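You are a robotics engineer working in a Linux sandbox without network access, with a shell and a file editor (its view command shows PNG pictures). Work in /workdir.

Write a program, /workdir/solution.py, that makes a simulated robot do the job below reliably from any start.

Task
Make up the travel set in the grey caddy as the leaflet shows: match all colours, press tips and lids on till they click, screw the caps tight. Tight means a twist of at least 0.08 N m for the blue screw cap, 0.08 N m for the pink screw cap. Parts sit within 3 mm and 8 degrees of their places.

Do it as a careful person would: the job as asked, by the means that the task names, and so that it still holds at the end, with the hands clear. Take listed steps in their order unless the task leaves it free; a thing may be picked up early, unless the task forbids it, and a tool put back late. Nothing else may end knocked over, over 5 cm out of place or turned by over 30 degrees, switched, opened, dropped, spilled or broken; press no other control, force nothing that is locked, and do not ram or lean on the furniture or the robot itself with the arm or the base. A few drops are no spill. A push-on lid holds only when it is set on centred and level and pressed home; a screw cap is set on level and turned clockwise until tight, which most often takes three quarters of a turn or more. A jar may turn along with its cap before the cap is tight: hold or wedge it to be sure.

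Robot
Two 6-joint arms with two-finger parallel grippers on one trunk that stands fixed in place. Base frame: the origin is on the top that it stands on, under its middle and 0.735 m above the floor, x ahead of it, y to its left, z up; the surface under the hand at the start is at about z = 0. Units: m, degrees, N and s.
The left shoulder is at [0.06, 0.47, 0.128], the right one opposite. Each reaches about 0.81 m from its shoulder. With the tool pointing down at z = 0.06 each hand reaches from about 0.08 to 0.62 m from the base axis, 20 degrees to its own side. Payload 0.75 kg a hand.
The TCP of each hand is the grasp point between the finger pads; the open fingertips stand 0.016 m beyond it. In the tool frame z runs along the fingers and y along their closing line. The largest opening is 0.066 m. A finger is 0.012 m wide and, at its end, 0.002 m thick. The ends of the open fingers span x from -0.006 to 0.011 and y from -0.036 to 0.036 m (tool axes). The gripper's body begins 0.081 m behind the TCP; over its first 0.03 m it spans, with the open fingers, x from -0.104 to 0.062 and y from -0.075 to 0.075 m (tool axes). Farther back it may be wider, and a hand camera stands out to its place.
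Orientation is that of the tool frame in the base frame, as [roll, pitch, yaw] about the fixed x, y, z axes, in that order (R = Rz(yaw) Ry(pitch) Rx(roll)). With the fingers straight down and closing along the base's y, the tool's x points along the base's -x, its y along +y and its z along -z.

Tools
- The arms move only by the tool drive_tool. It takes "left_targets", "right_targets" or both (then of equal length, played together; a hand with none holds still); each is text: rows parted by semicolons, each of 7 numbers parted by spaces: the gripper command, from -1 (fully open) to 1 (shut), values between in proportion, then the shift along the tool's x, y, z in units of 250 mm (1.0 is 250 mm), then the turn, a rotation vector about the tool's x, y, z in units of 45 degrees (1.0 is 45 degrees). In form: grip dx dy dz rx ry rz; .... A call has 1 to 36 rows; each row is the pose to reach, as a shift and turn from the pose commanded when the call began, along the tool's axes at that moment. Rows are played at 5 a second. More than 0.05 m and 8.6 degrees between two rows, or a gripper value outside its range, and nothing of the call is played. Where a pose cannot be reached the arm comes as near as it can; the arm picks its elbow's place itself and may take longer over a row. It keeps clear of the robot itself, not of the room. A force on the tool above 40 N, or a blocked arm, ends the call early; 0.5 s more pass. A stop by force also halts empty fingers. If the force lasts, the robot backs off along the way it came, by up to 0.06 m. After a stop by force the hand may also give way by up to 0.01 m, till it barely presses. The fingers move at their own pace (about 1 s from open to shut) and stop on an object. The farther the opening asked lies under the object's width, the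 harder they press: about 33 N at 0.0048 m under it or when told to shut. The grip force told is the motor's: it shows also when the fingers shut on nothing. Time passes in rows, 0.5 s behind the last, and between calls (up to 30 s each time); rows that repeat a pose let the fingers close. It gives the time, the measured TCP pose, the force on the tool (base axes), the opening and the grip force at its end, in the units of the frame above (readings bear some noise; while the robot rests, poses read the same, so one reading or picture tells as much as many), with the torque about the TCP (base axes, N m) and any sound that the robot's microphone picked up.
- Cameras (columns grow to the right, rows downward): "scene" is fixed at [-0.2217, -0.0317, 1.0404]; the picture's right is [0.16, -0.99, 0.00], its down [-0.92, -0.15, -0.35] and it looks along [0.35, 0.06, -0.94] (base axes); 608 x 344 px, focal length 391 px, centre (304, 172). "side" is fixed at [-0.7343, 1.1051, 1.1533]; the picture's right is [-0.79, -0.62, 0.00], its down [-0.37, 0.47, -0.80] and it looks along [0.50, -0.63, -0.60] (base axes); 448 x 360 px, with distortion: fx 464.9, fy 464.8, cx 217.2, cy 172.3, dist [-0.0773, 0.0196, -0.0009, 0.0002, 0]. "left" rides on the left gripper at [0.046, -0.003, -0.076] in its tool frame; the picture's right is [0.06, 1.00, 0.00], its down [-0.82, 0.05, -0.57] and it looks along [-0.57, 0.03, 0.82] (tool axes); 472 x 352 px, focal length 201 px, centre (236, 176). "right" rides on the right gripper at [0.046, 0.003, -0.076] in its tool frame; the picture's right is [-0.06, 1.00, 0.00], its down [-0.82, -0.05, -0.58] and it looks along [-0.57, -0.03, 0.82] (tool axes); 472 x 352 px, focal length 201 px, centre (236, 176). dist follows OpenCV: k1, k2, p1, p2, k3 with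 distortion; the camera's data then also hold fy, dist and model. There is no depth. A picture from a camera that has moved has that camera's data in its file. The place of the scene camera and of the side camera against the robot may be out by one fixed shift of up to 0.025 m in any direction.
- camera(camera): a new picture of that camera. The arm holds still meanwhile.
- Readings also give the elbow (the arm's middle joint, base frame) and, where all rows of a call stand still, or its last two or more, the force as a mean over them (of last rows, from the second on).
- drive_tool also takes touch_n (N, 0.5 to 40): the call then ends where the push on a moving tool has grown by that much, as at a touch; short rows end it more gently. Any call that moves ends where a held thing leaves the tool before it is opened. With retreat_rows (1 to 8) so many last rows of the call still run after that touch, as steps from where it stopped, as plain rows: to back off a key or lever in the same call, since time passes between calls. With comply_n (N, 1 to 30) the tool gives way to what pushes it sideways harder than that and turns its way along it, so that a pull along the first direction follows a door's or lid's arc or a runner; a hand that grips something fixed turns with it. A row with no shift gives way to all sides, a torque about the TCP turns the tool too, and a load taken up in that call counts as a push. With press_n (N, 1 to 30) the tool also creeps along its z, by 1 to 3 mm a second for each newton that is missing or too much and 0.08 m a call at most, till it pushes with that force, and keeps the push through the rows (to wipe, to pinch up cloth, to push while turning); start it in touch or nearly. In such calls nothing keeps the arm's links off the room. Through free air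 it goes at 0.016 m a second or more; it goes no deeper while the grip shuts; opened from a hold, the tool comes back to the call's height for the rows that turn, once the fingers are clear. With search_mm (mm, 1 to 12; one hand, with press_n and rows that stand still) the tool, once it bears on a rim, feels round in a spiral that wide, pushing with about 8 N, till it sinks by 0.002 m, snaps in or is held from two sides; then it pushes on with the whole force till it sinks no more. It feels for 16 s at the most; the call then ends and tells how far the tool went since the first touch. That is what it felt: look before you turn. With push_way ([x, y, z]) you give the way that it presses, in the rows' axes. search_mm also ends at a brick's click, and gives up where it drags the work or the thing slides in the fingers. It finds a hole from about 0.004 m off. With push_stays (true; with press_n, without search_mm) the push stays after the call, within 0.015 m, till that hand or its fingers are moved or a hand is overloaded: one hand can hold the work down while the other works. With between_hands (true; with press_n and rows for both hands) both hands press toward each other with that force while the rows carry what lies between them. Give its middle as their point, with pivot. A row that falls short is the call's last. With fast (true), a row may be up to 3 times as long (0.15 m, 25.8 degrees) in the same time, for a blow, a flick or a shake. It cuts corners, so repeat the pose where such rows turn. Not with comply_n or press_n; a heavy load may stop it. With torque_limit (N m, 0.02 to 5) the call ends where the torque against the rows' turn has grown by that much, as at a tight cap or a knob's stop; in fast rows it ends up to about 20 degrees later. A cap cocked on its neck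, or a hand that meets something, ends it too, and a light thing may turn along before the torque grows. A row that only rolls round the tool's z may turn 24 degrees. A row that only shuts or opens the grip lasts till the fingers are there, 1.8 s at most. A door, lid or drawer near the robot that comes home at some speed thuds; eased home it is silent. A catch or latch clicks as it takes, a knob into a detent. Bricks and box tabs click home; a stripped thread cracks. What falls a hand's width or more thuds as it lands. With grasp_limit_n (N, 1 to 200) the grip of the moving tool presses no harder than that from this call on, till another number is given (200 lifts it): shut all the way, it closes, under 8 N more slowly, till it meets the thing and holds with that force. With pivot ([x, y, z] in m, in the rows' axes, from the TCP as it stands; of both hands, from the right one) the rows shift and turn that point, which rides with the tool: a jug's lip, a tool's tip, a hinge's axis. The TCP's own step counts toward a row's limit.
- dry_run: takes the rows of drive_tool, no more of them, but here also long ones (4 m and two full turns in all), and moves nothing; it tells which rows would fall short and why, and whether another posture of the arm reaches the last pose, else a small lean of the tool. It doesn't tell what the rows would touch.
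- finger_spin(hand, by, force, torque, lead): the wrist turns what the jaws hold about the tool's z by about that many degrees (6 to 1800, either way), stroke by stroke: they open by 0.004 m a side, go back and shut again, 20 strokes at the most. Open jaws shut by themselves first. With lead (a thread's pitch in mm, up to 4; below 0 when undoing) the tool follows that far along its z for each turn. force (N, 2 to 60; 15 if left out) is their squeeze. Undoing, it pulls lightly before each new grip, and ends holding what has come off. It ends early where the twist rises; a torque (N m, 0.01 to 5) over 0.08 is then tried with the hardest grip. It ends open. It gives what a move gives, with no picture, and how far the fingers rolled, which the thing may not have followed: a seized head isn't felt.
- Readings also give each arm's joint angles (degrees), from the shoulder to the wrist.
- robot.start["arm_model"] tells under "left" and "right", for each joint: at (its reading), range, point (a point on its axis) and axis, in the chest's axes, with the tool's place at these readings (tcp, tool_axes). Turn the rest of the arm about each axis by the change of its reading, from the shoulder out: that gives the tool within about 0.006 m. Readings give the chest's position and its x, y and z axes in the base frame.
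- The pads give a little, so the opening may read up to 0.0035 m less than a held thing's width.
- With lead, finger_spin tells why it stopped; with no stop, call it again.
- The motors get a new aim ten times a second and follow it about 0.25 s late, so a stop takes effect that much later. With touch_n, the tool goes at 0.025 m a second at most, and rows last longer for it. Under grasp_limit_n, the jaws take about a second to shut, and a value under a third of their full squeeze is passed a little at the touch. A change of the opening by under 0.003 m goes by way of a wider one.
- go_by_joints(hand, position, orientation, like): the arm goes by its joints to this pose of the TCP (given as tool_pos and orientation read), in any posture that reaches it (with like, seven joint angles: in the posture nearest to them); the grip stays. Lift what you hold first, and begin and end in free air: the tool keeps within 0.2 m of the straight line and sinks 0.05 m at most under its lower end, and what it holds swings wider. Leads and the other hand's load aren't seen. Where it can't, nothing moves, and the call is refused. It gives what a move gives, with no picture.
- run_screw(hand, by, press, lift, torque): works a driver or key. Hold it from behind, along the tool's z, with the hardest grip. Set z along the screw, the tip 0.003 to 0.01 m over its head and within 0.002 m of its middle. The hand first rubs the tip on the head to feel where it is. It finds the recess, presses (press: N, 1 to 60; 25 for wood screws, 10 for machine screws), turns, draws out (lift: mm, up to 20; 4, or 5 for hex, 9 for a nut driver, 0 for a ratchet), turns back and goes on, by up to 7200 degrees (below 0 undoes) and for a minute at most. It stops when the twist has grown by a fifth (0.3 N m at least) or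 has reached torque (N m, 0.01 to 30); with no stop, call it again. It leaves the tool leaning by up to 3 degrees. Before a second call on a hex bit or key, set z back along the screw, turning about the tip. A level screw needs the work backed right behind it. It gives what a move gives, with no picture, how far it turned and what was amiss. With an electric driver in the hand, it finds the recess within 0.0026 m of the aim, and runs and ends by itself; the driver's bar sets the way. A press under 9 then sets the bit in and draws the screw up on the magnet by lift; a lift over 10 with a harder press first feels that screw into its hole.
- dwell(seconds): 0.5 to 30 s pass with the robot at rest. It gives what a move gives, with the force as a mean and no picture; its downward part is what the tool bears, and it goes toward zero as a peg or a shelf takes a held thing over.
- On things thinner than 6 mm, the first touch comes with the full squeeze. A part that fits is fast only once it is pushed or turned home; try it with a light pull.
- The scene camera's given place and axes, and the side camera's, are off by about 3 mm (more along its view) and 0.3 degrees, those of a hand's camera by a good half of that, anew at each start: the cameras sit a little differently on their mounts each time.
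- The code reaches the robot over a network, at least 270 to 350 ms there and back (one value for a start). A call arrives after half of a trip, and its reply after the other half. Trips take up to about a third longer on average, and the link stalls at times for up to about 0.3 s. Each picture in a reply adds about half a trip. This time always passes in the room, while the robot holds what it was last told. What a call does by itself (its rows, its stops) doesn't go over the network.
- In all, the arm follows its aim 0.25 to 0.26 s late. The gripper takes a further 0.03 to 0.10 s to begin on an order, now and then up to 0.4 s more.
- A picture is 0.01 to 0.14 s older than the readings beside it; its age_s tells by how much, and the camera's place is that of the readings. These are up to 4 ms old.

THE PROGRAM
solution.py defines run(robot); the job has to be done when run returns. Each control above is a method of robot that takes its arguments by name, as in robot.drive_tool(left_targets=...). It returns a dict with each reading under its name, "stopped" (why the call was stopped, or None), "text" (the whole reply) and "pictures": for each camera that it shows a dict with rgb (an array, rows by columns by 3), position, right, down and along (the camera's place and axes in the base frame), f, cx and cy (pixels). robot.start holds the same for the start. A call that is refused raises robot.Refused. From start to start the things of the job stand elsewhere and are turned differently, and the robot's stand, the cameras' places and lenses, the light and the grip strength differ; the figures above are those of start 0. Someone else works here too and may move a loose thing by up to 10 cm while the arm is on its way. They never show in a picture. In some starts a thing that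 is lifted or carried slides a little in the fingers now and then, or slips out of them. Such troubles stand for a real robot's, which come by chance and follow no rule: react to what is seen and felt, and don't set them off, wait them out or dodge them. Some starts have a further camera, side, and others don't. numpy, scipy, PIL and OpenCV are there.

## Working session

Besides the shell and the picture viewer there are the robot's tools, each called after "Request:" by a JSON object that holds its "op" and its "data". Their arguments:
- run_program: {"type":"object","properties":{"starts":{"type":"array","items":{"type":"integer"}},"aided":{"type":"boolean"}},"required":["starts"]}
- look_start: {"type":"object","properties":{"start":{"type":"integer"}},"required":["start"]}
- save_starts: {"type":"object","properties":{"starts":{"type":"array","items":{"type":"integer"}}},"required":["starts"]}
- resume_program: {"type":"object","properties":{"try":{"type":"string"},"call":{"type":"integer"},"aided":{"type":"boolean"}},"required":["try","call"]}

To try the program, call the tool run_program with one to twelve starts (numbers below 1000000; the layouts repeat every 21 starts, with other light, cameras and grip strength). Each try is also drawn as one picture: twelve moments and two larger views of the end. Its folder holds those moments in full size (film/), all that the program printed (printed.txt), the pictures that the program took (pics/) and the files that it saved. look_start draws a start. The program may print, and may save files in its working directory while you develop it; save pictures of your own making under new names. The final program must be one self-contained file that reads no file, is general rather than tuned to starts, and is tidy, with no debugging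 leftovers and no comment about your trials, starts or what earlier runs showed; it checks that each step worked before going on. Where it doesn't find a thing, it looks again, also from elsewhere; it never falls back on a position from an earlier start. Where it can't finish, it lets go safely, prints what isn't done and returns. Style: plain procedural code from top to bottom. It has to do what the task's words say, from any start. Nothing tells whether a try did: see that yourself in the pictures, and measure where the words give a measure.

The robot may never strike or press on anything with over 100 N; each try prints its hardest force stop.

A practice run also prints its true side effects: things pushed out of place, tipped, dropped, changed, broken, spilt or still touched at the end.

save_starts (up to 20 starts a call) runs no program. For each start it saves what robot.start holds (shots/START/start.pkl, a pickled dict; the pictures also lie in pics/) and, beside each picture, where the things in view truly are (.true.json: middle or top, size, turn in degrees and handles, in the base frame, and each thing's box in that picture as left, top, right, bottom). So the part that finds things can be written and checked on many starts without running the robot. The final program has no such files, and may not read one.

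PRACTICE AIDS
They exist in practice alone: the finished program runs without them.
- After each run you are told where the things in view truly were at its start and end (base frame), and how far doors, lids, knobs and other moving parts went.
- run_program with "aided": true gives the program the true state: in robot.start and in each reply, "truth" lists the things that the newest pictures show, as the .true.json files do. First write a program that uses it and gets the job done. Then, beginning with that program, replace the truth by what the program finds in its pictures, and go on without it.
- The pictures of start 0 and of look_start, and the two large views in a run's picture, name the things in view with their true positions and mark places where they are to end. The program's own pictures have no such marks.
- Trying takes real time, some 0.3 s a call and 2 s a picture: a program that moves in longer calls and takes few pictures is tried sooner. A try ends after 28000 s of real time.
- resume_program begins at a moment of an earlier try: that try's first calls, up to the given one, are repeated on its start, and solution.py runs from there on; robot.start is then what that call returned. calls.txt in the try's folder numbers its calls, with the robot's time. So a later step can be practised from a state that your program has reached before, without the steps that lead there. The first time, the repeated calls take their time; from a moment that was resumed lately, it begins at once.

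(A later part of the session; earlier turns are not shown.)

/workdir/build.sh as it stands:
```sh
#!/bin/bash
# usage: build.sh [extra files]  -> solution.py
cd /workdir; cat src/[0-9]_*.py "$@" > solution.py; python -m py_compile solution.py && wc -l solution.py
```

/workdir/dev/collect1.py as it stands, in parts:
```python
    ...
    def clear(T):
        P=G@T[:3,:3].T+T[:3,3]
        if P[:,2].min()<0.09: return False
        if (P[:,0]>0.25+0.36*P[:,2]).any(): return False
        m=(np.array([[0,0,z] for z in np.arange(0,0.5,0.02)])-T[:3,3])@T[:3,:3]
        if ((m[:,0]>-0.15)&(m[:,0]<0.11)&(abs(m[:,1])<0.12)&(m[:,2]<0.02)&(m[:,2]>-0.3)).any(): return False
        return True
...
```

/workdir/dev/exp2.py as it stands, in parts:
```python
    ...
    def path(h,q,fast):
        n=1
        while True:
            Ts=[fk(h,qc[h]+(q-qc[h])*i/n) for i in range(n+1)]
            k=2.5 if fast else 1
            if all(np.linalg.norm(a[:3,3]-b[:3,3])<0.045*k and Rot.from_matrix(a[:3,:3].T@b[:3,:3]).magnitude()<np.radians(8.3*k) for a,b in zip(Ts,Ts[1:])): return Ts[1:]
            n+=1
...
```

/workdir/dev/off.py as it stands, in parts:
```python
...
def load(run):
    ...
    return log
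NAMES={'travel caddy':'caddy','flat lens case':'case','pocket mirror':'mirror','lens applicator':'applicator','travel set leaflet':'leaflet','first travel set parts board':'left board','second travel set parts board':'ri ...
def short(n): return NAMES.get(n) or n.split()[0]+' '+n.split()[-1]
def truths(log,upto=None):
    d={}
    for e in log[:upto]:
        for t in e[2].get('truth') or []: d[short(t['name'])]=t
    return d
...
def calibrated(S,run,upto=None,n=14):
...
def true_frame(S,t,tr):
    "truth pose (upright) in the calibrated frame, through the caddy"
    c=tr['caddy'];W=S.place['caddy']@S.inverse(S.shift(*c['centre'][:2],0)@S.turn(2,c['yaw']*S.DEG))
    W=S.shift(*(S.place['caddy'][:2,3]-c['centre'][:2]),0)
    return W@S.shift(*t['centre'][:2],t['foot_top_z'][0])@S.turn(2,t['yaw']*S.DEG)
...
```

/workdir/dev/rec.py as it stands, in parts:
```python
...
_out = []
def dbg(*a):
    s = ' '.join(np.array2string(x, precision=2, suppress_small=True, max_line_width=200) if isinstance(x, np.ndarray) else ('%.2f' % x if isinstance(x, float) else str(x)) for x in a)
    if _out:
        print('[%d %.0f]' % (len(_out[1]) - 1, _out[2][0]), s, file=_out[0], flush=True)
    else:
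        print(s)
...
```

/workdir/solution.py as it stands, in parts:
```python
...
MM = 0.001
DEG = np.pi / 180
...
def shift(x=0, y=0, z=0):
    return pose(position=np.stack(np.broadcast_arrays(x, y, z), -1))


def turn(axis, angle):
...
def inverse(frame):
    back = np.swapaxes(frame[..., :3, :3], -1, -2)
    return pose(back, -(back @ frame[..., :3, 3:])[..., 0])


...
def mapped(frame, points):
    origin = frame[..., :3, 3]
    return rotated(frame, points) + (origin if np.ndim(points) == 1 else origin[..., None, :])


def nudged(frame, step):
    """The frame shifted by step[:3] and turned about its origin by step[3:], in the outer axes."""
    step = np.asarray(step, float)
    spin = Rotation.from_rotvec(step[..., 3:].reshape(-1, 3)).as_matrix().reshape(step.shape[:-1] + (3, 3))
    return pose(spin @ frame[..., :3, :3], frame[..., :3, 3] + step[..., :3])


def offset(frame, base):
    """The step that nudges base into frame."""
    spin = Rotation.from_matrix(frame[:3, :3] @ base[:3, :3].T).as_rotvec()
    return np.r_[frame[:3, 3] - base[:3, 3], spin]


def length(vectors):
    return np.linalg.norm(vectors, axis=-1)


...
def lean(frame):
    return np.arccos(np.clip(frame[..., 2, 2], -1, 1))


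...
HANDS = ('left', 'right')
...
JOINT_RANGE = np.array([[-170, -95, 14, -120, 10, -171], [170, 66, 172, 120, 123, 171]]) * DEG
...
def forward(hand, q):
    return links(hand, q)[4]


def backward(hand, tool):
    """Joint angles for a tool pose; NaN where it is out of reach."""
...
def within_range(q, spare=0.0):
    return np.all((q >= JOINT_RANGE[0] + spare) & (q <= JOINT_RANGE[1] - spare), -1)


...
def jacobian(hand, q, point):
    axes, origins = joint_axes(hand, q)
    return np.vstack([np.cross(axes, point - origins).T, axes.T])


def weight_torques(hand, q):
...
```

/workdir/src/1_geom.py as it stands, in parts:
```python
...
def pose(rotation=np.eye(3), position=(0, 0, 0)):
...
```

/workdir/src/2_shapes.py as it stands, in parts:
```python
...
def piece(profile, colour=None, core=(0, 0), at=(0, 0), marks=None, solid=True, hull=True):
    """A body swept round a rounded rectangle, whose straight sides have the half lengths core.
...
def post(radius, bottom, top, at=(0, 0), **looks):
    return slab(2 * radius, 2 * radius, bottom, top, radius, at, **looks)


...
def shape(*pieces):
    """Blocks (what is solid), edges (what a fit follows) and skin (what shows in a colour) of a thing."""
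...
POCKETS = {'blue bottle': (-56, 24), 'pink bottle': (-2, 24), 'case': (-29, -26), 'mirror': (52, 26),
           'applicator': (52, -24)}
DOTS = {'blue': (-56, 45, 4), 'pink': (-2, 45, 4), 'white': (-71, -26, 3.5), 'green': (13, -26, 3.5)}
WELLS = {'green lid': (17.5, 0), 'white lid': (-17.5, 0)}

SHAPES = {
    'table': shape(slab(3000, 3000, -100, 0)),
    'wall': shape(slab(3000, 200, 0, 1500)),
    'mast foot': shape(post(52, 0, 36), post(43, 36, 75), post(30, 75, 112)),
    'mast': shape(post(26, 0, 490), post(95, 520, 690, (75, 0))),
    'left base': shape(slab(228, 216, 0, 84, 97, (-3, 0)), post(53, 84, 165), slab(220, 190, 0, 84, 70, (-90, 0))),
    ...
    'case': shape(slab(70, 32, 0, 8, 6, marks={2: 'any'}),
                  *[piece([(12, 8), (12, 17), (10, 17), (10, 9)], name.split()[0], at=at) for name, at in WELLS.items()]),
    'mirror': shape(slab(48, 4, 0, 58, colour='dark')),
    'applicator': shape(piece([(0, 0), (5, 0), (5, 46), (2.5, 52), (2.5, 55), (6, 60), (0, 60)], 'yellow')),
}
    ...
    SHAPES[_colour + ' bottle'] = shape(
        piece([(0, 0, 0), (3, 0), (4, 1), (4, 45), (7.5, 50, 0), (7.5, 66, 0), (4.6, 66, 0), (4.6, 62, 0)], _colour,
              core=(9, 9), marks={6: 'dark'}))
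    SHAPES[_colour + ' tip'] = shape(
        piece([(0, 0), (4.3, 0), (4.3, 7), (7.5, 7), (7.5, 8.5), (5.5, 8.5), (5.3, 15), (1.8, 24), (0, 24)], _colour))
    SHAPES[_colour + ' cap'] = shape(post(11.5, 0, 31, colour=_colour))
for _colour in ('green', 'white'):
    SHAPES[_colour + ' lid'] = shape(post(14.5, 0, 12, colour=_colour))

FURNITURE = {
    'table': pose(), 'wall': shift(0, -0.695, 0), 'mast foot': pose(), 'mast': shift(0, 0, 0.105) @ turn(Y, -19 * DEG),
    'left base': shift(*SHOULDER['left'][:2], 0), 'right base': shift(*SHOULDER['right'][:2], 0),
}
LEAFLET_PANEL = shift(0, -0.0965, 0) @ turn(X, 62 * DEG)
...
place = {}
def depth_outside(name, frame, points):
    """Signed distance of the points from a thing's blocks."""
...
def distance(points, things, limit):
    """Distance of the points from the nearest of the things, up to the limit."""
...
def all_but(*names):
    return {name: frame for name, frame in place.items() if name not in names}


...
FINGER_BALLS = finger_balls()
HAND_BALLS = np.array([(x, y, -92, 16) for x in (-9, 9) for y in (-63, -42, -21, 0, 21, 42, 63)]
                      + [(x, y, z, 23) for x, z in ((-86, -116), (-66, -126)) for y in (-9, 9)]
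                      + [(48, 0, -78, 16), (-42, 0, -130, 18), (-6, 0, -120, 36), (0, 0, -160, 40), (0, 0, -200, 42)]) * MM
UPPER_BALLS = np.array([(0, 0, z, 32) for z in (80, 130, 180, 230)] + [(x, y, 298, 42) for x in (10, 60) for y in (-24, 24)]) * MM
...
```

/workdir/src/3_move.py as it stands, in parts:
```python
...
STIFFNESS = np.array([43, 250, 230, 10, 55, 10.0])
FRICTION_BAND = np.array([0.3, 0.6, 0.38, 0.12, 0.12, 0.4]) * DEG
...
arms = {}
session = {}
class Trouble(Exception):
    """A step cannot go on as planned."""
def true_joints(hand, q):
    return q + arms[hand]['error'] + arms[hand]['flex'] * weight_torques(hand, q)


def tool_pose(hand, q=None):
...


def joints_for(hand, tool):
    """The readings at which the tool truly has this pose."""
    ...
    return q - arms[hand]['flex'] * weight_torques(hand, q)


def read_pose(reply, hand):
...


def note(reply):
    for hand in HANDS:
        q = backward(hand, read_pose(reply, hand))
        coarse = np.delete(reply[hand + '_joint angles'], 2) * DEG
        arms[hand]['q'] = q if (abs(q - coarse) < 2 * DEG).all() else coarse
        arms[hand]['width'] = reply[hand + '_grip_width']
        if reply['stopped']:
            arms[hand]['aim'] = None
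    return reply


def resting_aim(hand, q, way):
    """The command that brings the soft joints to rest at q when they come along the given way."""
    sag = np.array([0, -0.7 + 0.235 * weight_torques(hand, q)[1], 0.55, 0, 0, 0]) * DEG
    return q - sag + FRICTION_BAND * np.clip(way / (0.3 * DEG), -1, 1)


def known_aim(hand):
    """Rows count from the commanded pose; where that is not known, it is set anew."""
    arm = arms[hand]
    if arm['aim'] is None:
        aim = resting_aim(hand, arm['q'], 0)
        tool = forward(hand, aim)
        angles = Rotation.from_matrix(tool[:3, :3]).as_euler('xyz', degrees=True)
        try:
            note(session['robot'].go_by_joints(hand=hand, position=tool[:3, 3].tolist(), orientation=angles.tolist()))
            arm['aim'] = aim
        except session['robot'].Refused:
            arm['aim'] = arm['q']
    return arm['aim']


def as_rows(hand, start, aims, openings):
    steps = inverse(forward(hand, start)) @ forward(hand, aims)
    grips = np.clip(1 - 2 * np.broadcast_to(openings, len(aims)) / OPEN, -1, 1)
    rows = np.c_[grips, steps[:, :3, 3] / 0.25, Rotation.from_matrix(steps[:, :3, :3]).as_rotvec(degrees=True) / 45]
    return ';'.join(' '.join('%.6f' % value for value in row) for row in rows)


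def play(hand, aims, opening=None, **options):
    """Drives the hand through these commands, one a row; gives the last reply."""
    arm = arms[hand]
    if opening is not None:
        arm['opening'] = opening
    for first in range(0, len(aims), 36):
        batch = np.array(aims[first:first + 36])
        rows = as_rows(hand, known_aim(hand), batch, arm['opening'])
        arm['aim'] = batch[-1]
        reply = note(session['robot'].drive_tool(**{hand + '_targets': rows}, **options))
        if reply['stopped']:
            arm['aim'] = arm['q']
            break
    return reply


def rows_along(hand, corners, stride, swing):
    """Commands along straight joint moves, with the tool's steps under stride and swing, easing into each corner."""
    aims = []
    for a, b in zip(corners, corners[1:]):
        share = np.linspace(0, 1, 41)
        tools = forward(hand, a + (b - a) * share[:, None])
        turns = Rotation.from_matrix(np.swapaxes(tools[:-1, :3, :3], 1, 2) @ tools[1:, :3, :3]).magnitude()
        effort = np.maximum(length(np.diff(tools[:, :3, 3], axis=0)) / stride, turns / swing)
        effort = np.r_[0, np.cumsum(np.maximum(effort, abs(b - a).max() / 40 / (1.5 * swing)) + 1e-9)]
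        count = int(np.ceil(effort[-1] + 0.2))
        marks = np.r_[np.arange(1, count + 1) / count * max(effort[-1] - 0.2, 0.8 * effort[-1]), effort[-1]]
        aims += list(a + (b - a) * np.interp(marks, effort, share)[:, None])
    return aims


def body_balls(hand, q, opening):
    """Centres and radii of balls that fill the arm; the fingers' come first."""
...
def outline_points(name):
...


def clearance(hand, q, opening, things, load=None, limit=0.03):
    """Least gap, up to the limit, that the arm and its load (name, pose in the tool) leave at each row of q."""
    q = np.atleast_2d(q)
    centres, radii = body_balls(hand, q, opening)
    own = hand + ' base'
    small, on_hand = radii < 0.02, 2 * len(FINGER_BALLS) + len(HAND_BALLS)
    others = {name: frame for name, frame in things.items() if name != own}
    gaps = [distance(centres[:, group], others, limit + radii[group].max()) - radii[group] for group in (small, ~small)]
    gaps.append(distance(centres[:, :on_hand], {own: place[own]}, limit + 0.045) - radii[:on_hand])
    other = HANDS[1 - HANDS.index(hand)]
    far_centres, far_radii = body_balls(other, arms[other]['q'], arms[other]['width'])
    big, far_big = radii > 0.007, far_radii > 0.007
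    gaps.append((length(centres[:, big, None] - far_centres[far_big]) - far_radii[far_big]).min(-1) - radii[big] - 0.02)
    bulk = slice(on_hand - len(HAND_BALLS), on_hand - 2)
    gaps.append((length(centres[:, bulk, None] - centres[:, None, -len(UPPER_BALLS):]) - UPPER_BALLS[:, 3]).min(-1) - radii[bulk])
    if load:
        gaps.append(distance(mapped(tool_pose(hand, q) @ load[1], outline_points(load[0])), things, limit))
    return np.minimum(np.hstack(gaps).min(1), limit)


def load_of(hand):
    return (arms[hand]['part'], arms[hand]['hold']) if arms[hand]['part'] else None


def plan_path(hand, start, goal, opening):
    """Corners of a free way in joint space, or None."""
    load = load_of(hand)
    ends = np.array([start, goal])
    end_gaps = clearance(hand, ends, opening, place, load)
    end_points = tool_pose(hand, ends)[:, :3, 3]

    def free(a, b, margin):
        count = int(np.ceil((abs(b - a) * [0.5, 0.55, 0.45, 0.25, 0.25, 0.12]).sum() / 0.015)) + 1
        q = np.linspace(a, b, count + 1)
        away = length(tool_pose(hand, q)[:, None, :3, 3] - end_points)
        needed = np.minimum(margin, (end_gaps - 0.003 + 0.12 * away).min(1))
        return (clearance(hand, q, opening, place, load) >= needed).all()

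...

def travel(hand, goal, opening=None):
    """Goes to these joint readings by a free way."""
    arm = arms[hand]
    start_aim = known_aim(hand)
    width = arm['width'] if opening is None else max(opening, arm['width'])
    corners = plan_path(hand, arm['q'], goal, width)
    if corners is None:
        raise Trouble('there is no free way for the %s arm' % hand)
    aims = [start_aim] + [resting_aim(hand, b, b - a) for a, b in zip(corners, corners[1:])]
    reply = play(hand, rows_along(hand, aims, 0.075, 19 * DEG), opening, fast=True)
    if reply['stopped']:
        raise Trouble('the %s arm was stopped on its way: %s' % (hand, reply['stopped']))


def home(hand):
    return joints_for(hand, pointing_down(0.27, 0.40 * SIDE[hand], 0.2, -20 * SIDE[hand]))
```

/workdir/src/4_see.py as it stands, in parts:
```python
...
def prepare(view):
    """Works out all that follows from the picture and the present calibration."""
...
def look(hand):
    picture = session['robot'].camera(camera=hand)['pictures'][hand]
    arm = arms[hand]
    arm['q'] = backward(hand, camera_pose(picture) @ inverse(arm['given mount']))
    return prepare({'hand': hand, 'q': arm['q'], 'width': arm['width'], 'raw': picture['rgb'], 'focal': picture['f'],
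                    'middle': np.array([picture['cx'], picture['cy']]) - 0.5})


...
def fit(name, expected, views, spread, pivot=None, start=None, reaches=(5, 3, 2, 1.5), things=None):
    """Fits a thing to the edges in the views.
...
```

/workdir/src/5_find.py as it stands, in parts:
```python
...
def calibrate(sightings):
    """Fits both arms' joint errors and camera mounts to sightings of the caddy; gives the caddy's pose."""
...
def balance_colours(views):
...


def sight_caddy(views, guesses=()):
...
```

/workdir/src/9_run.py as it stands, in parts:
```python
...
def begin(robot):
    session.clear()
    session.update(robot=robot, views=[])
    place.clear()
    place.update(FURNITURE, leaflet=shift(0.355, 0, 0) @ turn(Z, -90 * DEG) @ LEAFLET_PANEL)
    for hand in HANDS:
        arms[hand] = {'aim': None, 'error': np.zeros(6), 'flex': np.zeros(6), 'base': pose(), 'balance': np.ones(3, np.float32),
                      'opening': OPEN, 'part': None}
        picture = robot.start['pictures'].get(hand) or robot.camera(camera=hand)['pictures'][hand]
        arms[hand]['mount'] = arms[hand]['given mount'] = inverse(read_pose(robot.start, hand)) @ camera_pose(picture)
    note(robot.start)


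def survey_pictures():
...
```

View /workdir/v/a.png

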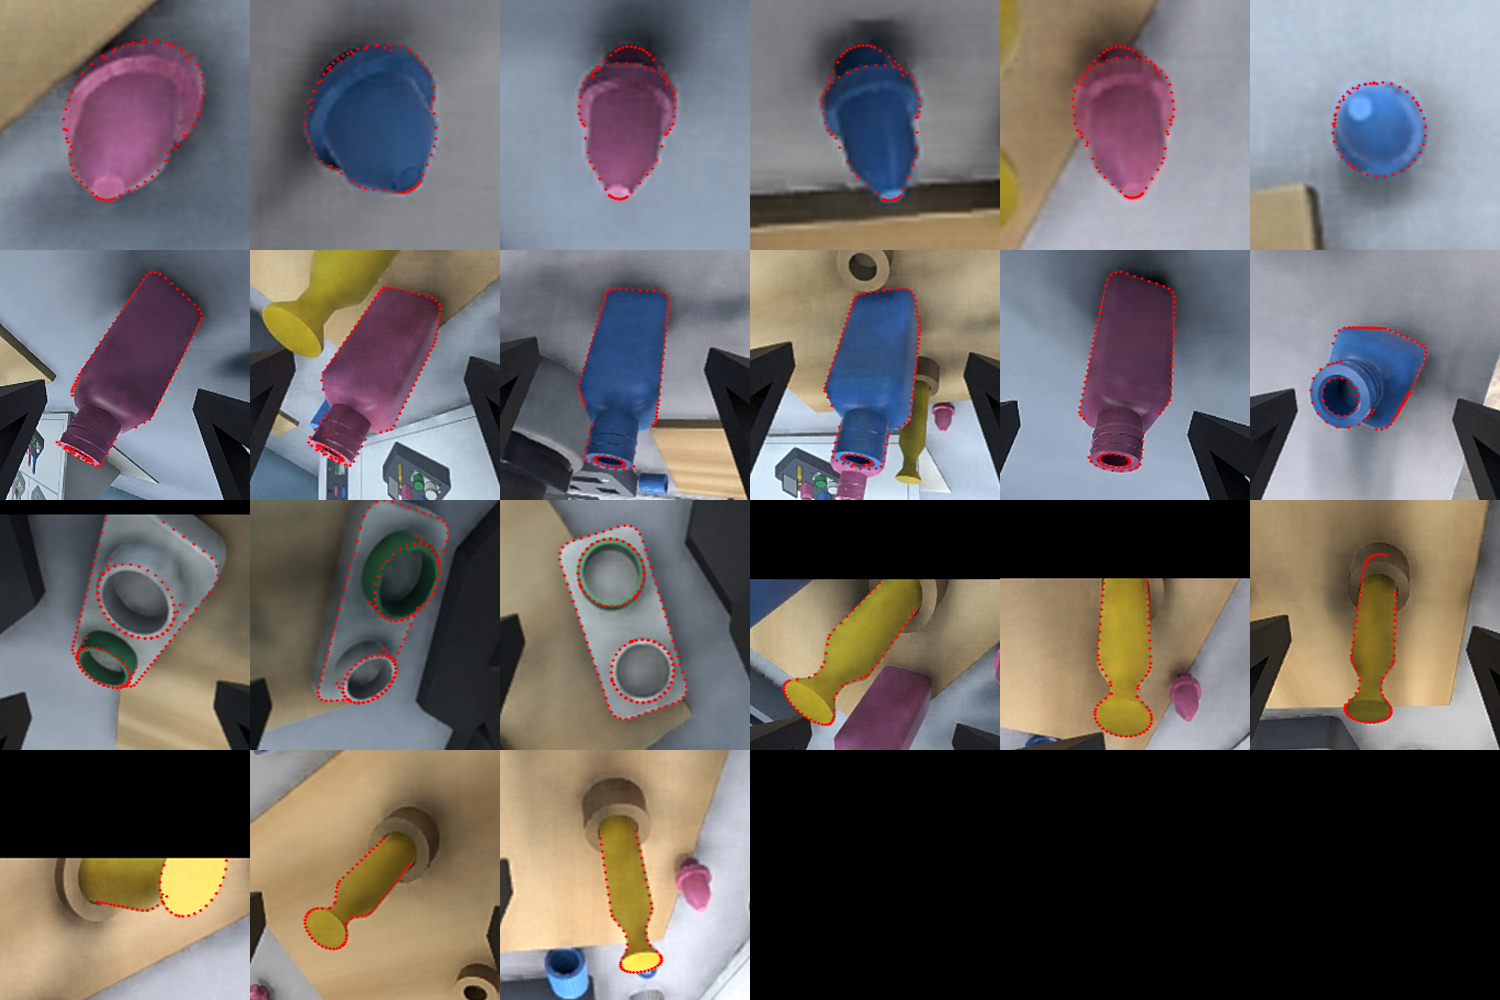

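```bash
cd /workdir && python - <<'E'
s=open('src/2_shapes.py').read()
s=s.replace("WELLS = {'green lid': (17.5, 0), 'white lid': (-17.5, 0)}","WELLS = {'green lid': (18, 0), 'white lid': (-18, 0)}")
s=s.replace("""                  *[piece([(12, 8), (12, 17), (10, 17), (10, 9)], name.split()[0], at=at) for name, at in WELLS.items()]),""",
"""                  *[piece([(11.8, 8), (11.8, 17), (10, 17), (10, 9)], name.split()[0], at=at) for name, at in WELLS.items()]),""")
s=s.replace("[(0, 0), (5, 0), (5, 46), (2.5, 52), (2.5, 55), (6, 60), (0, 60)]","[(0, 0), (5.9, 0), (5.9, 43.2), (2.8, 50), (2.8, 55), (5.5, 59.7), (0, 59.7)]")
s=s.replace("""[(0, 0, 0), (3, 0), (4, 1), (4, 45), (7.5, 50, 0), (7.5, 66, 0), (4.6, 66, 0), (4.6, 62, 0)], _colour,
              core=(9, 9), marks={6: 'dark'}))""","""[(0, 0, 0), (3.9, 0), (4.9, 1), (4.9, 46.3), (7.8, 54, 0), (7.8, 66, 0), (4.6, 66, 0), (4.6, 62, 0)], _colour,
              core=(8, 8), marks={6: 'dark'}))""")
s=s.replace("[(0, 0), (4.3, 0), (4.3, 7), (7.5, 7), (7.5, 8.5), (5.5, 8.5), (5.3, 15), (1.8, 24), (0, 24)]","[(0, 0), (4.2, 0), (4.2, 7), (7.3, 7), (7.3, 9.5), (5.5, 9.5), (5.2, 18), (1.5, 24), (0, 24)]")
s=s.replace("shape(post(11.5, 0, 31, colour=_colour))","shape(piece([(8.5, 3), (8.5, 0), (11.4, 0), (11.4, 30.7), (0, 30.7)], _colour, marks={1: 'dark'}))")
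s=s.replace("shape(post(14.5, 0, 12, colour=_colour))","shape(post(14.5, 0, 11.5, colour=_colour))")
open('src/2_shapes.py','w').write(s)

s=open('src/3_move.py').read()
a=s.index('def note(reply):');b=s.index('def as_rows(')
s=s[:a]+'''def note(reply):
    for hand in HANDS:
        arm = arms[hand]
        q = backward(hand, read_pose(reply, hand))
        coarse = np.delete(reply[hand + '_joint angles'], 2) * DEG
        arm['q'] = q if (abs(q - coarse) < 2 * DEG).all() else coarse
        arm['width'] = reply[hand + '_grip_width']
        arm['sure'] &= not reply['stopped']
        if arm['part']:
            place[arm['part']] = tool_pose(hand) @ arm['hold']
    return reply


def resting_aim(hand, q, way):
    """The command that brings the soft joints to rest at q when they come along the given way."""
    sag = (np.array([0, -0.7, 0.55, 0, 0, 0]) + [0, 0.235, 0, 0, 0, 0] * weight_torques(hand, q)) * DEG
    return q - sag + arms[hand]['bias'] + FRICTION_BAND * np.clip(way / (0.03 * DEG), -1, 1)


def renew_aim(hand):
    """Rows count from the commanded pose; where that is not surely known, it is set anew."""
    arm = arms[hand]
    arm['bias'] = np.zeros(6)
    arm['aim'] = resting_aim(hand, arm['q'], 0)
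    tool = forward(hand, arm['aim'])
    try:
        note(session['robot'].go_by_joints(hand=hand, position=tool[:3, 3].tolist(), like=np.insert(arm['q'] / DEG, 2, 0).tolist(),
                                           orientation=Rotation.from_matrix(tool[:3, :3]).as_euler('xyz', degrees=True).tolist()))
        arm['sure'] = True
    except session['robot'].Refused:
        pass


'''+s[b:]
a=s.index('def play(');b=s.index('def rows_along(')
s=s[:a]+'''def play(hand, aims, opening=None, **options):
    """Drives the hand through these commands, one a row; gives the last reply."""
    arm = arms[hand]
    if opening is not None:
        arm['opening'] = opening
    if not np.isfinite(aims).all():
        raise Trouble('the %s arm cannot reach there' % hand)
    for first in range(0, len(aims), 36):
        batch = np.array(aims[first:first + 36])
        reply = note(session['robot'].drive_tool(**{hand + '_targets': as_rows(hand, arm['aim'], batch, arm['opening'])}, **options))
        arm['aim'] = batch[-1]
        if reply['stopped'] or 'out of reach' in reply['text']:
            arm.update(aim=resting_aim(hand, arm['q'], 0), sure=False)
            raise Trouble('the %s arm was stopped: %s' % (hand, reply['stopped'] or 'out of reach'))
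    return reply


def stay(hand, rows=2, opening=None, **options):
    return play(hand, [arms[hand]['aim']] * rows, opening, **options)


'''+s[b:]
a=s.index('def travel(');b=s.index('def home(')
s=s[:a]+'''def travel(hand, goal, opening=None):
    """Goes to these joint readings by a free way."""
    arm = arms[hand]
    if not arm['sure']:
        renew_aim(hand)
    width = arm['width'] if opening is None else max(opening, arm['width'])
    corners = plan_path(hand, arm['q'], goal, width) if within_range(goal) else None
    if corners is None:
        raise Trouble('there is no free way for the %s arm' % hand)
    arm['bias'] = np.zeros(6)
    aims = [arm['aim']] + [resting_aim(hand, b, b - a) for a, b in zip(corners, corners[1:])]
    play(hand, rows_along(hand, aims, 0.06 if arm['part'] else 0.075, 19 * DEG) + aims[-1:], opening, fast=True)
    arm['sure'] &= bool((abs(arm['q'] - goal) < 2.5 * DEG).all())


def follow(hand, q, opening=None, free=True):
    """Takes the joints through these readings; in free air it learns from where they come to rest."""
    arm = arms[hand]
    start = arm['q']
    ways = np.diff(np.vstack([start, q]), axis=0) * len(q)
    aims = list(resting_aim(hand, q, ways))
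    reply = play(hand, aims + aims[-1:], opening)
    if free:
        moved = (abs(ways[-1]) > 0.03 * DEG) & (abs(q[-1] - arm['q']) < 1.5 * DEG)
        arm['bias'] = arm['bias'] + moved * (q[-1] - arm['q'])
    return reply


def glide(hand, goal, speed=0.06, opening=None, free=True):
    """Moves the tool straight to the goal."""
    start = tool_pose(hand)
    step = offset(goal, start)
    count = int(np.ceil(max(length(step[:3]) / (0.2 * speed), length(step[3:]) / (5 * DEG), 1)))
    q = joints_for(hand, nudged(start, step * np.linspace(0, 1, count + 1)[:, None]))
    return follow(hand, arms[hand]['q'] + q[1:] - q[0], opening, free)


def fine_step(hand, at, miss):
    """The joint step that moves the tool's point at by miss; it spares the sticky big joints where a slight lean will do."""
    weights = np.array([1, 1, 1, 0.02, 0.02, 0.02])
    matrix = jacobian(hand, true_joints(hand, arms[hand]['q']), at)
    for joints in ([1, 3, 4, 5], [1, 2, 3, 4, 5], [0, 1, 3, 4, 5], [0, 1, 2, 3, 4, 5]):
        step = np.zeros(6)
        step[joints] = np.linalg.lstsq(matrix[:, joints] * weights[:, None], miss * weights, rcond=None)[0]
        if length((matrix @ step - miss)[3:]) < 0.7 * DEG:
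            break
    return step


def trim(hand, goal, point, tolerance, tries=5):
    """Brings a point that rides with the tool (in the tool frame) exactly to its place at the goal."""
    for _ in range(tries):
        tool = tool_pose(hand)
        at = mapped(tool, point)
        miss = np.r_[mapped(goal, point) - at, offset(goal, tool)[3:]]
        dbg('    trim', miss[:3] / MM, miss[3:] / DEG, arms[hand]['bias'] / DEG)
        if length(miss[:3] * [1, 1, 0.5]) < tolerance and length(miss[3:]) < 1.2 * DEG:
            break
        if length(miss[:3]) > 4 * MM or length(miss[3:]) > 3 * DEG:
            glide(hand, goal, 0.04)
        else:
            follow(hand, arms[hand]['q'] + fine_step(hand, at, miss)[None])


def press(hand, at, force, rows=5):
    """Builds up a downward push at this point of the tool, where it bears on something."""
    arm = arms[hand]
    give = jacobian(hand, arm['q'], at)[:3].T @ [0, 0, -force] / STIFFNESS
    aims = [resting_aim(hand, arm['q'], give * [0, 1, 0.2, 0, 0.2, 0]) + give * min(k / rows, 1) for k in range(1, rows + 2)]
    return play(hand, aims)


'''+s[b:]
s=s.replace("""    load = load_of(hand)
    ends = np.array([start, goal])
    end_gaps = clearance(hand, ends, opening, place, load)
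""","""    load, things = load_of(hand), all_but(arms[hand]['part'])
    ends = np.array([start, goal])
    end_gaps = clearance(hand, ends, opening, things, load)
    if end_gaps[1] < 0:
        return None
""").replace("return (clearance(hand, q, opening, place, load) >= needed).all()","return (clearance(hand, q, opening, things, load) >= needed).all()")
open('src/3_move.py','w').write(s)

s=open('src/9_run.py').read()
s=s.replace("arms[hand] = {'aim': None, 'error'","arms[hand] = {'sure': False, 'bias': np.zeros(6), 'error'")
open('src/9_run.py','w').write(s)
s=open('src/4_see.py').read()
s=s.replace("""@ inverse(arm['given mount']))
    return prepare(""","""@ inverse(arm['given mount']))
    if arm['part']:
        place[arm['part']] = tool_pose(hand) @ arm['hold']
    return prepare(""")
open('src/4_see.py','w').write(s)
E
cat > src/6_plan.py <<'E'


# ---------------------------------------------------------------- planning grasps

FINGERTIP, PAD_MIDDLE = 16 * MM, 2.5 * MM
# Per kind of part: its width between the pads, the step of its symmetry about its axis (0: round, 360: none), the step
# of the closing lines about that axis, and where it may be pinched (x, z, and how far behind the fingertips).
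GRIPS = {'bottle': (26, 90, 90, ((0, 40, 7), (0, 36, 4))),
         'tip': (11, 0, 0, ((0, 14, 4), (0, 15.5, 2))),
         'cap': (23, 0, 0, ((0, 21, 8), (0, 19, 4))),
         'lid': (29, 0, 0, ((0, 6.5, 4),)),
         'case': (24, 360, 15, ((18, 13, 3), (-18, 13, 3))),
         'mirror': (4, 360, 180, ((0, 48, 7),)),
         'applicator': (12, 0, 0, ((0, 38, 6),))}
SLANTS = np.array([0, 12, -12, 24, -24, 36, -36, 48, -48, 60, -60, 72, -72, 84, -84]) * DEG


def kind(name):
    return name.split()[-1]


def raised(frame, height):
    return shift(z=height) @ frame


def hold_of(pinch, slant, spin):
    """A part's pose in the tool frame."""
    x, z, inset = np.array(pinch) * MM
    return shift(PAD_MIDDLE, 0, FINGERTIP - inset) @ turn(Y, np.pi + slant) @ turn(Z, -spin) @ shift(-x, 0, -z)


def comfort(hand, tools, opening, things, load=None):
    """Joint readings for each series of tool poses, and a cost that grows near limits and obstacles (inf: impossible)."""
    q = joints_for(hand, tools)
    spare = np.minimum(q - JOINT_RANGE[0], JOINT_RANGE[1] - q) / DEG
    cost = (np.clip(1 - spare / [12, 12, 28, 20, 25, 15], 0, 1) ** 2).sum(-1).max(-1) * 3
    cost[~(spare > [4, 4, 6, 4, 4, 4]).all((-1, -2))] = np.inf
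    cost[~(abs(np.diff(q, axis=-2)) < 35 * DEG).all((-1, -2))] = np.inf
    good = np.isfinite(cost)
    if good.any():
        flat = q[good].reshape(-1, 6)
        body = {name: frame for name, frame in things.items() if name in FURNITURE and name != 'table' or name == 'leaflet'}
        floor = {name: frame for name, frame in things.items() if name in ('table', 'left board', 'right board', 'caddy')}
        rest = {name: frame for name, frame in things.items() if name not in body and name not in floor}
        for group, least, ample in ((body, 4, 16), (floor, 0.5, 3), (rest, 1, 7)):
            gaps = clearance(hand, flat, opening, group, load, ample * MM, group is body).reshape(good.sum(), -1).min(1) / MM
            cost[good] += np.where(gaps < least, np.inf, 3 * ((ample - gaps) / (ample - least)) ** 2)
    return q, cost


def cheapest(hand, tools, openings, things):
    """Cost of each series of tool poses with the best of the openings (each with its own cost), and that opening."""
    costs = np.array([comfort(hand, tools, opening, things)[1] + extra for opening, extra in openings])
    return costs.min(0), np.array(openings)[costs.argmin(0), 0]


def plans_for(name, goal, depth, hands=HANDS):
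    """Ways to pick the part up and set it down at the goal, coming from depth above it; the best first."""
    width, symmetry, spin_step, pinches = GRIPS[kind(name)]
    width, frame, things = width * MM, place[name], all_but(name)
    spins = np.arange(0, 360, spin_step or 15) * DEG
    turns = np.arange(0, 360, symmetry or 15) * DEG
    finger = FINGER_BALLS + [0, width / 2, 0, 0]
    balls = np.vstack([finger, finger * [1, -1, 1, 1], HAND_BALLS])
    plans = []
    for pinch in pinches:
        holds = hold_of(pinch, SLANTS[:, None], spins)
        fits = (depth_outside(name, holds, balls[:, :3]) - balls[:, 3]).min(-1) > -0.6 * MM
        picks = frame @ inverse(holds)
        fits &= (picks[..., Z, Z] < -0.45) & (abs(picks[..., Z, Y]) < 0.4)
        slants, spun = np.nonzero(fits)
        if not len(slants):
            continue
        picks, holds = picks[fits], holds[fits]
        downs = goal @ turn(Z, turns) @ inverse(holds)[:, None]
        keys = slants if symmetry < 360 else np.arange(len(slants))
        _, firsts, which = np.unique(keys, return_index=True, return_inverse=True)
        for hand in hands:
            series = np.stack([picks @ shift(z=-0.045), picks @ shift(z=-0.02), picks, raised(picks, 0.025)], 1)
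            pick_costs, openings = cheapest(hand, series, ((width + 0.018, 0), (width + 0.011, 0.6), (width + 0.006, 1.8)), things)
            pick_costs += (lean(picks @ turn(X, np.pi)) / (40 * DEG)) ** 2 + (picks[:, Z, Y] / 0.2) ** 2
            if not np.isfinite(pick_costs).any():
                continue
            series = np.stack([raised(downs[firsts], height) for height in (0, depth / 2 + 0.01, depth + 0.025)], 2)
            down_costs, releases = cheapest(hand, series.reshape(-1, 3, 4, 4), ((width + 0.01, 0), (width + 0.005, 0.5)), things)
            down_costs, releases = down_costs.reshape(len(firsts), -1), releases.reshape(len(firsts), -1)
            for k in np.flatnonzero(np.isfinite(pick_costs)):
                best = down_costs[which[k]].argmin()
                cost = pick_costs[k] + down_costs[which[k], best] + (SLANTS[slants[k]] / (35 * DEG)) ** 2
                if np.isfinite(cost):
                    plans.append({'cost': cost, 'hand': hand, 'pinch': pinch, 'slant': SLANTS[slants[k]], 'spin': spins[spun[k]],
                                  'opening': openings[k], 'release': releases[which[k], best],
                                  'turn': turns[best] + spins[spun[firsts[which[k]]]] - spins[spun[k]]})
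    return sorted(plans, key=lambda plan: plan['cost'])
E
python - <<'E'
s=open('/workdir/src/3_move.py').read()
a=s.index('def clearance(');b=s.index('def load_of(')
s=s[:a]+'''def clearance(hand, q, opening, things, load=None, limit=0.03, robot_too=True):
    """Least gap, up to the limit, that the arm and its load (name, pose in the tool) leave at each row of q."""
    q = np.atleast_2d(q)
    centres, radii = body_balls(hand, q, opening)
    own = hand + ' base'
    small, on_hand = radii < 0.02, 2 * len(FINGER_BALLS) + len(HAND_BALLS)
    others = {name: frame for name, frame in things.items() if name != own}
    gaps = [distance(centres[:, group], others, limit + radii[group].max()) - radii[group] for group in (small, ~small)]
    if robot_too:
        gaps.append(distance(centres[:, :on_hand], {own: place[own]}, limit + 0.045) - radii[:on_hand])
        other = HANDS[1 - HANDS.index(hand)]
        far_centres, far_radii = body_balls(other, arms[other]['q'], arms[other]['width'])
        big, far_big = radii > 0.007, far_radii > 0.007
        gaps.append((length(centres[:, big, None] - far_centres[far_big]) - far_radii[far_big]).min(-1) - radii[big] - 0.02)
        bulk = slice(on_hand - len(HAND_BALLS), on_hand - 2)
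        gaps.append((length(centres[:, bulk, None] - centres[:, None, -len(UPPER_BALLS):]) - UPPER_BALLS[:, 3]).min(-1) - radii[bulk])
    if load:
        gaps.append(distance(mapped(tool_pose(hand, q) @ load[1], outline_points(load[0])), things, limit))
    return np.minimum(np.hstack(gaps).min(1), limit)


'''+s[b:]
open('/workdir/src/3_move.py','w').write(s)
E
./build.sh dev/rec.py; cat > t29.py <<'E'
import sys;sys.path.insert(0,'dev')
from off import *
import solution as S
from solution import *
for run in sys.argv[1:]:
    log,V=calibrated(S,run);tr=truths(log,V[13]['call']+1)
    for h in HANDS: arms[h]['q']=home(h)
    for n,t in tr.items():
        if n!='caddy':
            T=true_frame(S,t,tr);place[n]=T@LEAFLET_PANEL if n=='leaflet' else T
    C=place['caddy']
    G={}
    for c in('blue','pink'): G[c+' bottle']=shift(*np.r_[POCKETS[c+' bottle'],6]*MM)
    for c in('blue','pink'): G[c+' tip']=G[c+' bottle']@shift(z=0.059)
    for c in('blue','pink'): G[c+' cap']=G[c+' bottle']@shift(z=0.056)
    G['case']=shift(*np.r_[POCKETS['case'],20]*MM)
    for n in WELLS: G[n]=G['case']@shift(*np.r_[WELLS[n],8]*MM)
    for n in('mirror','applicator'):G[n]=shift(*np.r_[POCKETS[n],6]*MM)
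    for n,g in G.items():
        t0=time.time();P=plans_for(n,C@g,0.022)
        print(n,len(P),'%.1fs'%(time.time()-t0),[(p['hand'],round(p['cost'],1),p['pinch'],round(p['slant']/DEG),round(p['spin']/DEG),round(p['turn']/DEG),round(p['opening']*1000),round(p['release']*1000)) for p in P[:1]].__repr__().replace('np.float64',''))
        place[n]=C@g
E
python t29.py 006_start0 006_start1
```

```text
1042 solution.py
blue bottle 60 0.3s [('left', (0.0), (0, 40, 7), 0, 90, -90, 44, 36)]
pink bottle 68 0.4s [('left', (0.0), (0, 40, 7), 0, 0, 0, 44, 36)]
blue tip 226 1.1s [('left', (0.0), (0, 15.5, 2), 0, 285, -285, 29, 21)]
pink tip 175 1.1s [('left', (0.0), (0, 15.5, 2), 0, 0, 0, 29, 21)]
blue cap 381 2.1s [('left', (0.0), (0, 21, 8), 0, 0, 0, 41, 33)]
pink cap 287 1.2s [('left', (0.1), (0, 19, 4), 0, 210, -210, 41, 33)]
case 0 0.9s []
green lid 53 1.2s [('right', (2.3), (0, 6.5, 4), 0, 90, -45, 47, 39)]
white lid 113 1.0s [('right', (2.3), (0, 6.5, 4), 0, 90, 225, 47, 39)]
mirror 7 0.1s [('right', (0.0), (0, 48, 7), 0, 180, 0, 22, 14)]
applicator 181 0.9s [('left', (0.2), (0, 38, 6), 12, 0, 0, 30, 22)]
blue bottle 66 0.4s [('left', (0.0), (0, 40, 7), 0, 0, 0, 44, 36)]
pink bottle 52 0.3s [('left', (0.0), (0, 40, 7), 0, 0, 0, 44, 36)]
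blue tip 256 1.2s [('left', (0.0), (0, 15.5, 2), 0, 0, 0, 29, 21)]
pink tip 51 0.8s [('left', (0.4), (0, 15.5, 2), -12, 135, 30, 29, 21)]
blue cap 440 2.2s [('left', (0.0), (0, 21, 8), 0, 0, 0, 41, 33)]
pink cap 369 1.8s [('left', (0.0), (0, 21, 8), 0, 0, 0, 41, 33)]
case 69 1.4s [('right', (0.7), (-18, 13, 3), 0, 90, 0, 42, 34)]
green lid 89 1.2s [('right', (2.3), (0, 6.5, 4), 0, 60, -15, 47, 39)]
white lid 3 0.6s [('right', (9.0), (0, 6.5, 4), -24, 285, -90, 47, 39)]
mirror 11 0.1s [('right', (0.0), (0, 48, 7), 0, 180, 0, 22, 14)]
applicator 194 1.0s [('left', (0.1), (0, 38, 6), 0, 0, 150, 30, 22)]
```

```bash
cd /workdir && cat > src/7_handle.py <<'E'


# ---------------------------------------------------------------- handling parts

def centre_of(name, frame):
    return pose(position=mapped(frame, SHAPES[name]['centre']))


def grasp_pose(name, plan):
    return place[name] @ inverse(hold_of(plan['pinch'], plan['slant'], plan['spin']))


def refit_loose(name, views):
    found = fit(name, place[name], views, (3, 3, 1, 2, 2, 5), centre_of(name, place[name]), reaches=(10, 7, 5, 3, 2, 1.5))
    dbg('  loose', name, found['share'], found['count'], found['move'])
    return found


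def refit_held(hand, view, spread=(1.5, 0.3, 1, 0.5, 3, 1)):
    arm = arms[hand]
    name = arm['part']
    found = fit(name, view['tool'] @ arm['hold'], [view], spread, view['tool'] @ shift(PAD_MIDDLE, 0, 0.011), reaches=(6, 4, 3, 2, 1.5))
    dbg('  held', name, found['share'], found['count'], found['move'])
    return found


def pick(name, plan):
    hand = plan['hand']
    arm = arms[hand]
    travel(hand, joints_for(hand, grasp_pose(name, plan) @ shift(z=-0.045)), plan['opening'])
    views = []
    for back in (0.018, 0):
        views.append(look(hand))
        place[name] = refit_loose(name, views)['pose']
        glide(hand, grasp_pose(name, plan) @ shift(z=-back))
    trim(hand, grasp_pose(name, plan), [PAD_MIDDLE, 0, 0.012], 0.5 * MM)
    views.append(look(hand))
    place[name] = refit_loose(name, views)['pose']
    stay(hand, 1, 0.0)
    dbg('  gripped', arm['width'] / MM)
    hold = inverse(views[-1]['tool']) @ place[name]
    pinch = mapped(hold, np.array([plan['pinch'][0], 0, plan['pinch'][1]]) * MM)
    dbg('  pinch at', pinch / MM)
    arm.update(part=name, hold=shift(y=-pinch[Y]) @ hold)
    glide(hand, raised(tool_pose(hand), 0.03))
    arm['hold'] = inverse(tool_pose(hand)) @ refit_held(hand, look(hand))['pose']


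def refit_caddy(view):
    found = fit('caddy', place['caddy'], [view], (3, 3, 2, 0.7, 0.7, 2), reaches=(8, 5, 3, 2, 1.5))
    dbg('  caddy', found['share'], found['count'], found['move'])
    move = found['pose'] @ inverse(place['caddy'])
    for name in ('caddy', *session['seated']):
        place[name] = move @ place[name]
E
cat > dev/aid.py <<'E'

NAMES={'travel caddy':'caddy','flat lens case':'case','pocket mirror':'mirror','lens applicator':'applicator','travel set leaflet':'leaflet','first travel set parts board':'left board','second travel set parts board':'right board'}
def short(n): return NAMES.get(n) or n.split()[0]+' '+n.split()[-1]
def all_truth():
    d={}
    for e in _out[1]:
        for t in e[2].get('truth') or []: d[short(t['name'])]=t
    return d
def calibrate_all(views):
    balance_colours(views);sg=sight_caddy(views);c=calibrate(sg);sg=sight_caddy(views,[c]);place['caddy']=calibrate(sg)
    for v in views: prepare(v)
def aided_start(robot):
    begin(robot);session['seated']=[]
    views=survey_pictures();calibrate_all(views)
    tr=all_truth();d=place['caddy'][:2,3]-tr['caddy']['centre'][:2]
    for n,t in tr.items():
        if n=='caddy':continue
        T=shift(*(d+t['centre'][:2]),max(0,t['foot_top_z'][0]))@turn(Z,t['yaw']*DEG)
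        place[n]=T@LEAFLET_PANEL if n=='leaflet' else T
def checkpoint(tag):
    dbg('CHECKPOINT',tag,'call',len(_out[1])-1)
    _pickle.dump((arms,place,{k:v for k,v in session.items() if k not in('robot','views')}),open('ck_%s.pkl'%tag.replace(' ','_'),'wb'))
def restore(robot,run,tag):
    a,p,s=_pickle.load(open('/workdir/runs/%s/ck_%s.pkl'%(run,tag.replace(' ','_')),'rb'))
    arms.update(a);place.clear();place.update(p);session.update(s,robot=robot,views=[])
def force(r,hand): return np.array(r.get(hand+'_mean force') or r[hand+'_ft_force'])
E
cat > dev/x1.py <<'E'

def try_insert(name,plan,seat,entry,host=None,steps=(3,),deep=0.03):
    "seat: pose on the caddy at which it first enters; goes deep below that"
    hand=plan['hand'];arm=arms[hand]
    def goal(h): return raised(place['caddy']@seat@turn(Z,plan['turn']),h)@inverse(arm['hold'])
    def rel():
        T=inverse(place['caddy']@seat@turn(Z,plan['turn']))@place[name];return offset(T,pose())/[MM,MM,MM,DEG,DEG,DEG]
    travel(hand,joints_for(hand,goal(0.025)))
    for h in (0.01,0.002):
        v=look(hand);refit_caddy(v);arm['hold']=inverse(v['tool'])@refit_held(hand,v)['pose']
        trim(hand,goal(h),arm['hold'][:3,3],0.2*MM if h<0.005 else 1*MM)
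    v=look(hand);refit_caddy(v);arm['hold']=inverse(v['tool'])@refit_held(hand,v)['pose']
    trim(hand,goal(0.002),arm['hold'][:3,3],0.2*MM)
    checkpoint('over '+name);dbg('  rel',rel())
    at=place[name][:3,3]
    r=follow(hand,arm['q']+fine_step(hand,at,np.r_[goal(-0.004)[:3,3]-tool_pose(hand)[:3,3],0,0,0])[None]*np.array([[1/3],[2/3],[1]]),free=False)
    dbg('  after step rel',rel(),force(r,hand))
    if rel()[2]>-2.5: look(hand);return False
    h=-0.004
    while h>-deep:
        h-=0.004;z=rel()[2]
        r=glide(hand,goal(h),0.02,free=False);dbg('  down',h/MM,rel(),force(r,hand))
        if rel()[2]>h/MM+2.5: break
    v=look(hand);refit_caddy(v);refit_held(hand,v)
    return True
def let_go(hand,plan):
    arm=arms[hand];name=arm['part']
    follow(hand,arm['q'][None],free=False)
    stay(hand,1,plan['release']);arm['part']=None;session['seated'].append(name)
    glide(hand,raised(tool_pose(hand),0.04));v=look(hand);refit_caddy(v);place[name]=refit_loose(name,[v])['pose']
    dbg('  seated',name,offset(inverse(place['caddy'])@place[name],pose())/[MM,MM,MM,DEG,DEG,DEG],all_truth()[name]['foot_top_z'])
def experiment(robot):
    aided_start(robot);checkpoint('survey')
    for name in('blue bottle','pink bottle'):
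        seat=shift(*np.r_[POCKETS[name],28]*MM)
        plan=plans_for(name,place['caddy']@seat@shift(z=-0.022),0.022)[0];dbg(name,plan)
        pick(name,plan)
        if not try_insert(name,plan,seat,0): return
        let_go(plan['hand'],plan);checkpoint(name)
E
./build.sh dev/rec.py dev/aid.py dev/x1.py
```

```text
1161 solution.py
```

Request:
{"op": "run_program", "data": {"starts": [1,2], "aided": true}}

```text
start 1: the program ran to its end; ended at 94 s after 63 calls; force stops 0; side effects: ts blue is still touched; picture: runs/009_start1/film.png
truly, at the start (base frame, m): travel caddy middle [0.14, -0.04, 0.014], turned -90.0 degrees; blue dropper bottle middle [0.23, 0.122, 0.041], turned 160.0 degrees; pink dropper bottle middle [-0.036, 0.183, 0.033], turned -28.0 degrees; flat lens case middle [0.023, -0.208, 0.012], turned -138.0 degrees; pocket mirror middle [0.214, -0.271, 0.037], turned -79.0 degrees; lens applicator middle [0.205, 0.175, 0.038], turned -90.0 degrees; blue dropper tip middle [0.168, 0.222, 0.02], turned -150.0 degrees; blue screw cap middle [0.173, 0.102, 0.024], turned 53.0 degrees; pink dropper tip middle [0.05, 0.331, 0.012], turned 135.0 degrees; pink screw cap middle [0.211, 0.254, 0.024], turned -35.0 degrees; white press lid middle [-0.004, -0.35, 0.006], turned 178.0 degrees; green press lid middle [0.237, 0.002, 0.006], turned 152.0 degrees; travel set leaflet middle [0.382, -0.03, 0.133], turned -91.0 degrees; first travel set parts board middle [0.14, 0.175, 0.01], turned -90.0 degrees; second travel set parts board middle [0.149, -0.284, 0.011], turned -79.0 degrees
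truly, at the end (base frame, m): travel caddy middle [0.14, -0.04, 0.014], turned -90.0 degrees; blue dropper bottle middle [0.164, 0.012, 0.061], turned -90.0 degrees; pink dropper bottle middle [-0.036, 0.183, 0.033], turned -28.0 degrees; flat lens case middle [0.023, -0.208, 0.012], turned -138.0 degrees; pocket mirror middle [0.214, -0.271, 0.037], turned -79.0 degrees; lens applicator middle [0.205, 0.175, 0.038], turned -90.0 degrees; blue dropper tip middle [0.168, 0.222, 0.02], turned -150.0 degrees; blue screw cap middle [0.173, 0.102, 0.024], turned 53.0 degrees; pink dropper tip middle [0.05, 0.331, 0.012], turned 135.0 degrees; pink screw cap middle [0.211, 0.254, 0.024], turned -35.0 degrees; white press lid middle [-0.004, -0.35, 0.006], turned 178.0 degrees; green press lid middle [0.237, 0.002, 0.006], turned 152.0 degrees; first travel set parts board middle [0.14, 0.175, 0.01], turned -90.0 degrees; travel set leaflet middle [0.382, -0.03, 0.133], turned -91.0 degrees; second travel set parts board middle [0.149, -0.284, 0.011], turned -79.0 degrees

start 2: the program ran to its end; ended at 96 s after 62 calls; force stops 0; side effects: ts blue is still touched; picture: runs/009_start2/film.png
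truly, at the start (base frame, m): travel caddy middle [0.137, -0.044, 0.014], turned -84.0 degrees; blue dropper bottle middle [0.137, 0.098, 0.041], turned 47.0 degrees; pink dropper bottle middle [0.043, 0.226, 0.041], turned 75.0 degrees; flat lens case middle [0.256, -0.341, 0.009], turned -110.0 degrees; pocket mirror middle [0.206, -0.245, 0.037], turned -90.0 degrees; lens applicator middle [0.205, 0.175, 0.038], turned -90.0 degrees; blue dropper tip middle [0.23, -0.038, 0.012], turned -80.0 degrees; blue screw cap middle [0.223, 0.237, 0.024], turned 46.0 degrees; pink dropper tip middle [0.231, -0.083, 0.012], turned -170.0 degrees; pink screw cap middle [0.118, 0.209, 0.024], turned 149.0 degrees; white press lid middle [-0.011, -0.106, 0.006], turned -77.0 degrees; green press lid middle [-0.031, -0.173, 0.006], turned 129.0 degrees; travel set leaflet middle [0.359, -0.035, 0.133], turned -90.0 degrees; first travel set parts board middle [0.14, 0.175, 0.01], turned -90.0 degrees; second travel set parts board middle [0.14, -0.245, 0.011], turned -90.0 degrees
truly, at the end (base frame, m): travel caddy middle [0.137, -0.044, 0.014], turned -84.0 degrees; blue dropper bottle middle [0.156, 0.012, 0.061], turned -84.0 degrees; pink dropper bottle middle [0.043, 0.226, 0.041], turned 75.0 degrees; flat lens case middle [0.256, -0.341, 0.009], turned -110.0 degrees; pocket mirror middle [0.206, -0.245, 0.037], turned -90.0 degrees; lens applicator middle [0.205, 0.175, 0.038], turned -90.0 degrees; blue dropper tip middle [0.23, -0.038, 0.012], turned -80.0 degrees; blue screw cap middle [0.223, 0.237, 0.024], turned 46.0 degrees; pink dropper tip middle [0.231, -0.083, 0.012], turned -170.0 degrees; pink screw cap middle [0.118, 0.209, 0.024], turned 150.0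 degrees; white press lid middle [-0.011, -0.106, 0.006], turned -77.0 degrees; green press lid middle [-0.031, -0.173, 0.006], turned 129.0 degrees; first travel set parts board middle [0.14, 0.175, 0.01], turned -90.0 degrees; travel set leaflet middle [0.359, -0.035, 0.133], turned -90.0 degrees; second travel set parts board middle [0.14, -0.245, 0.011], turned -90.0 degrees
```

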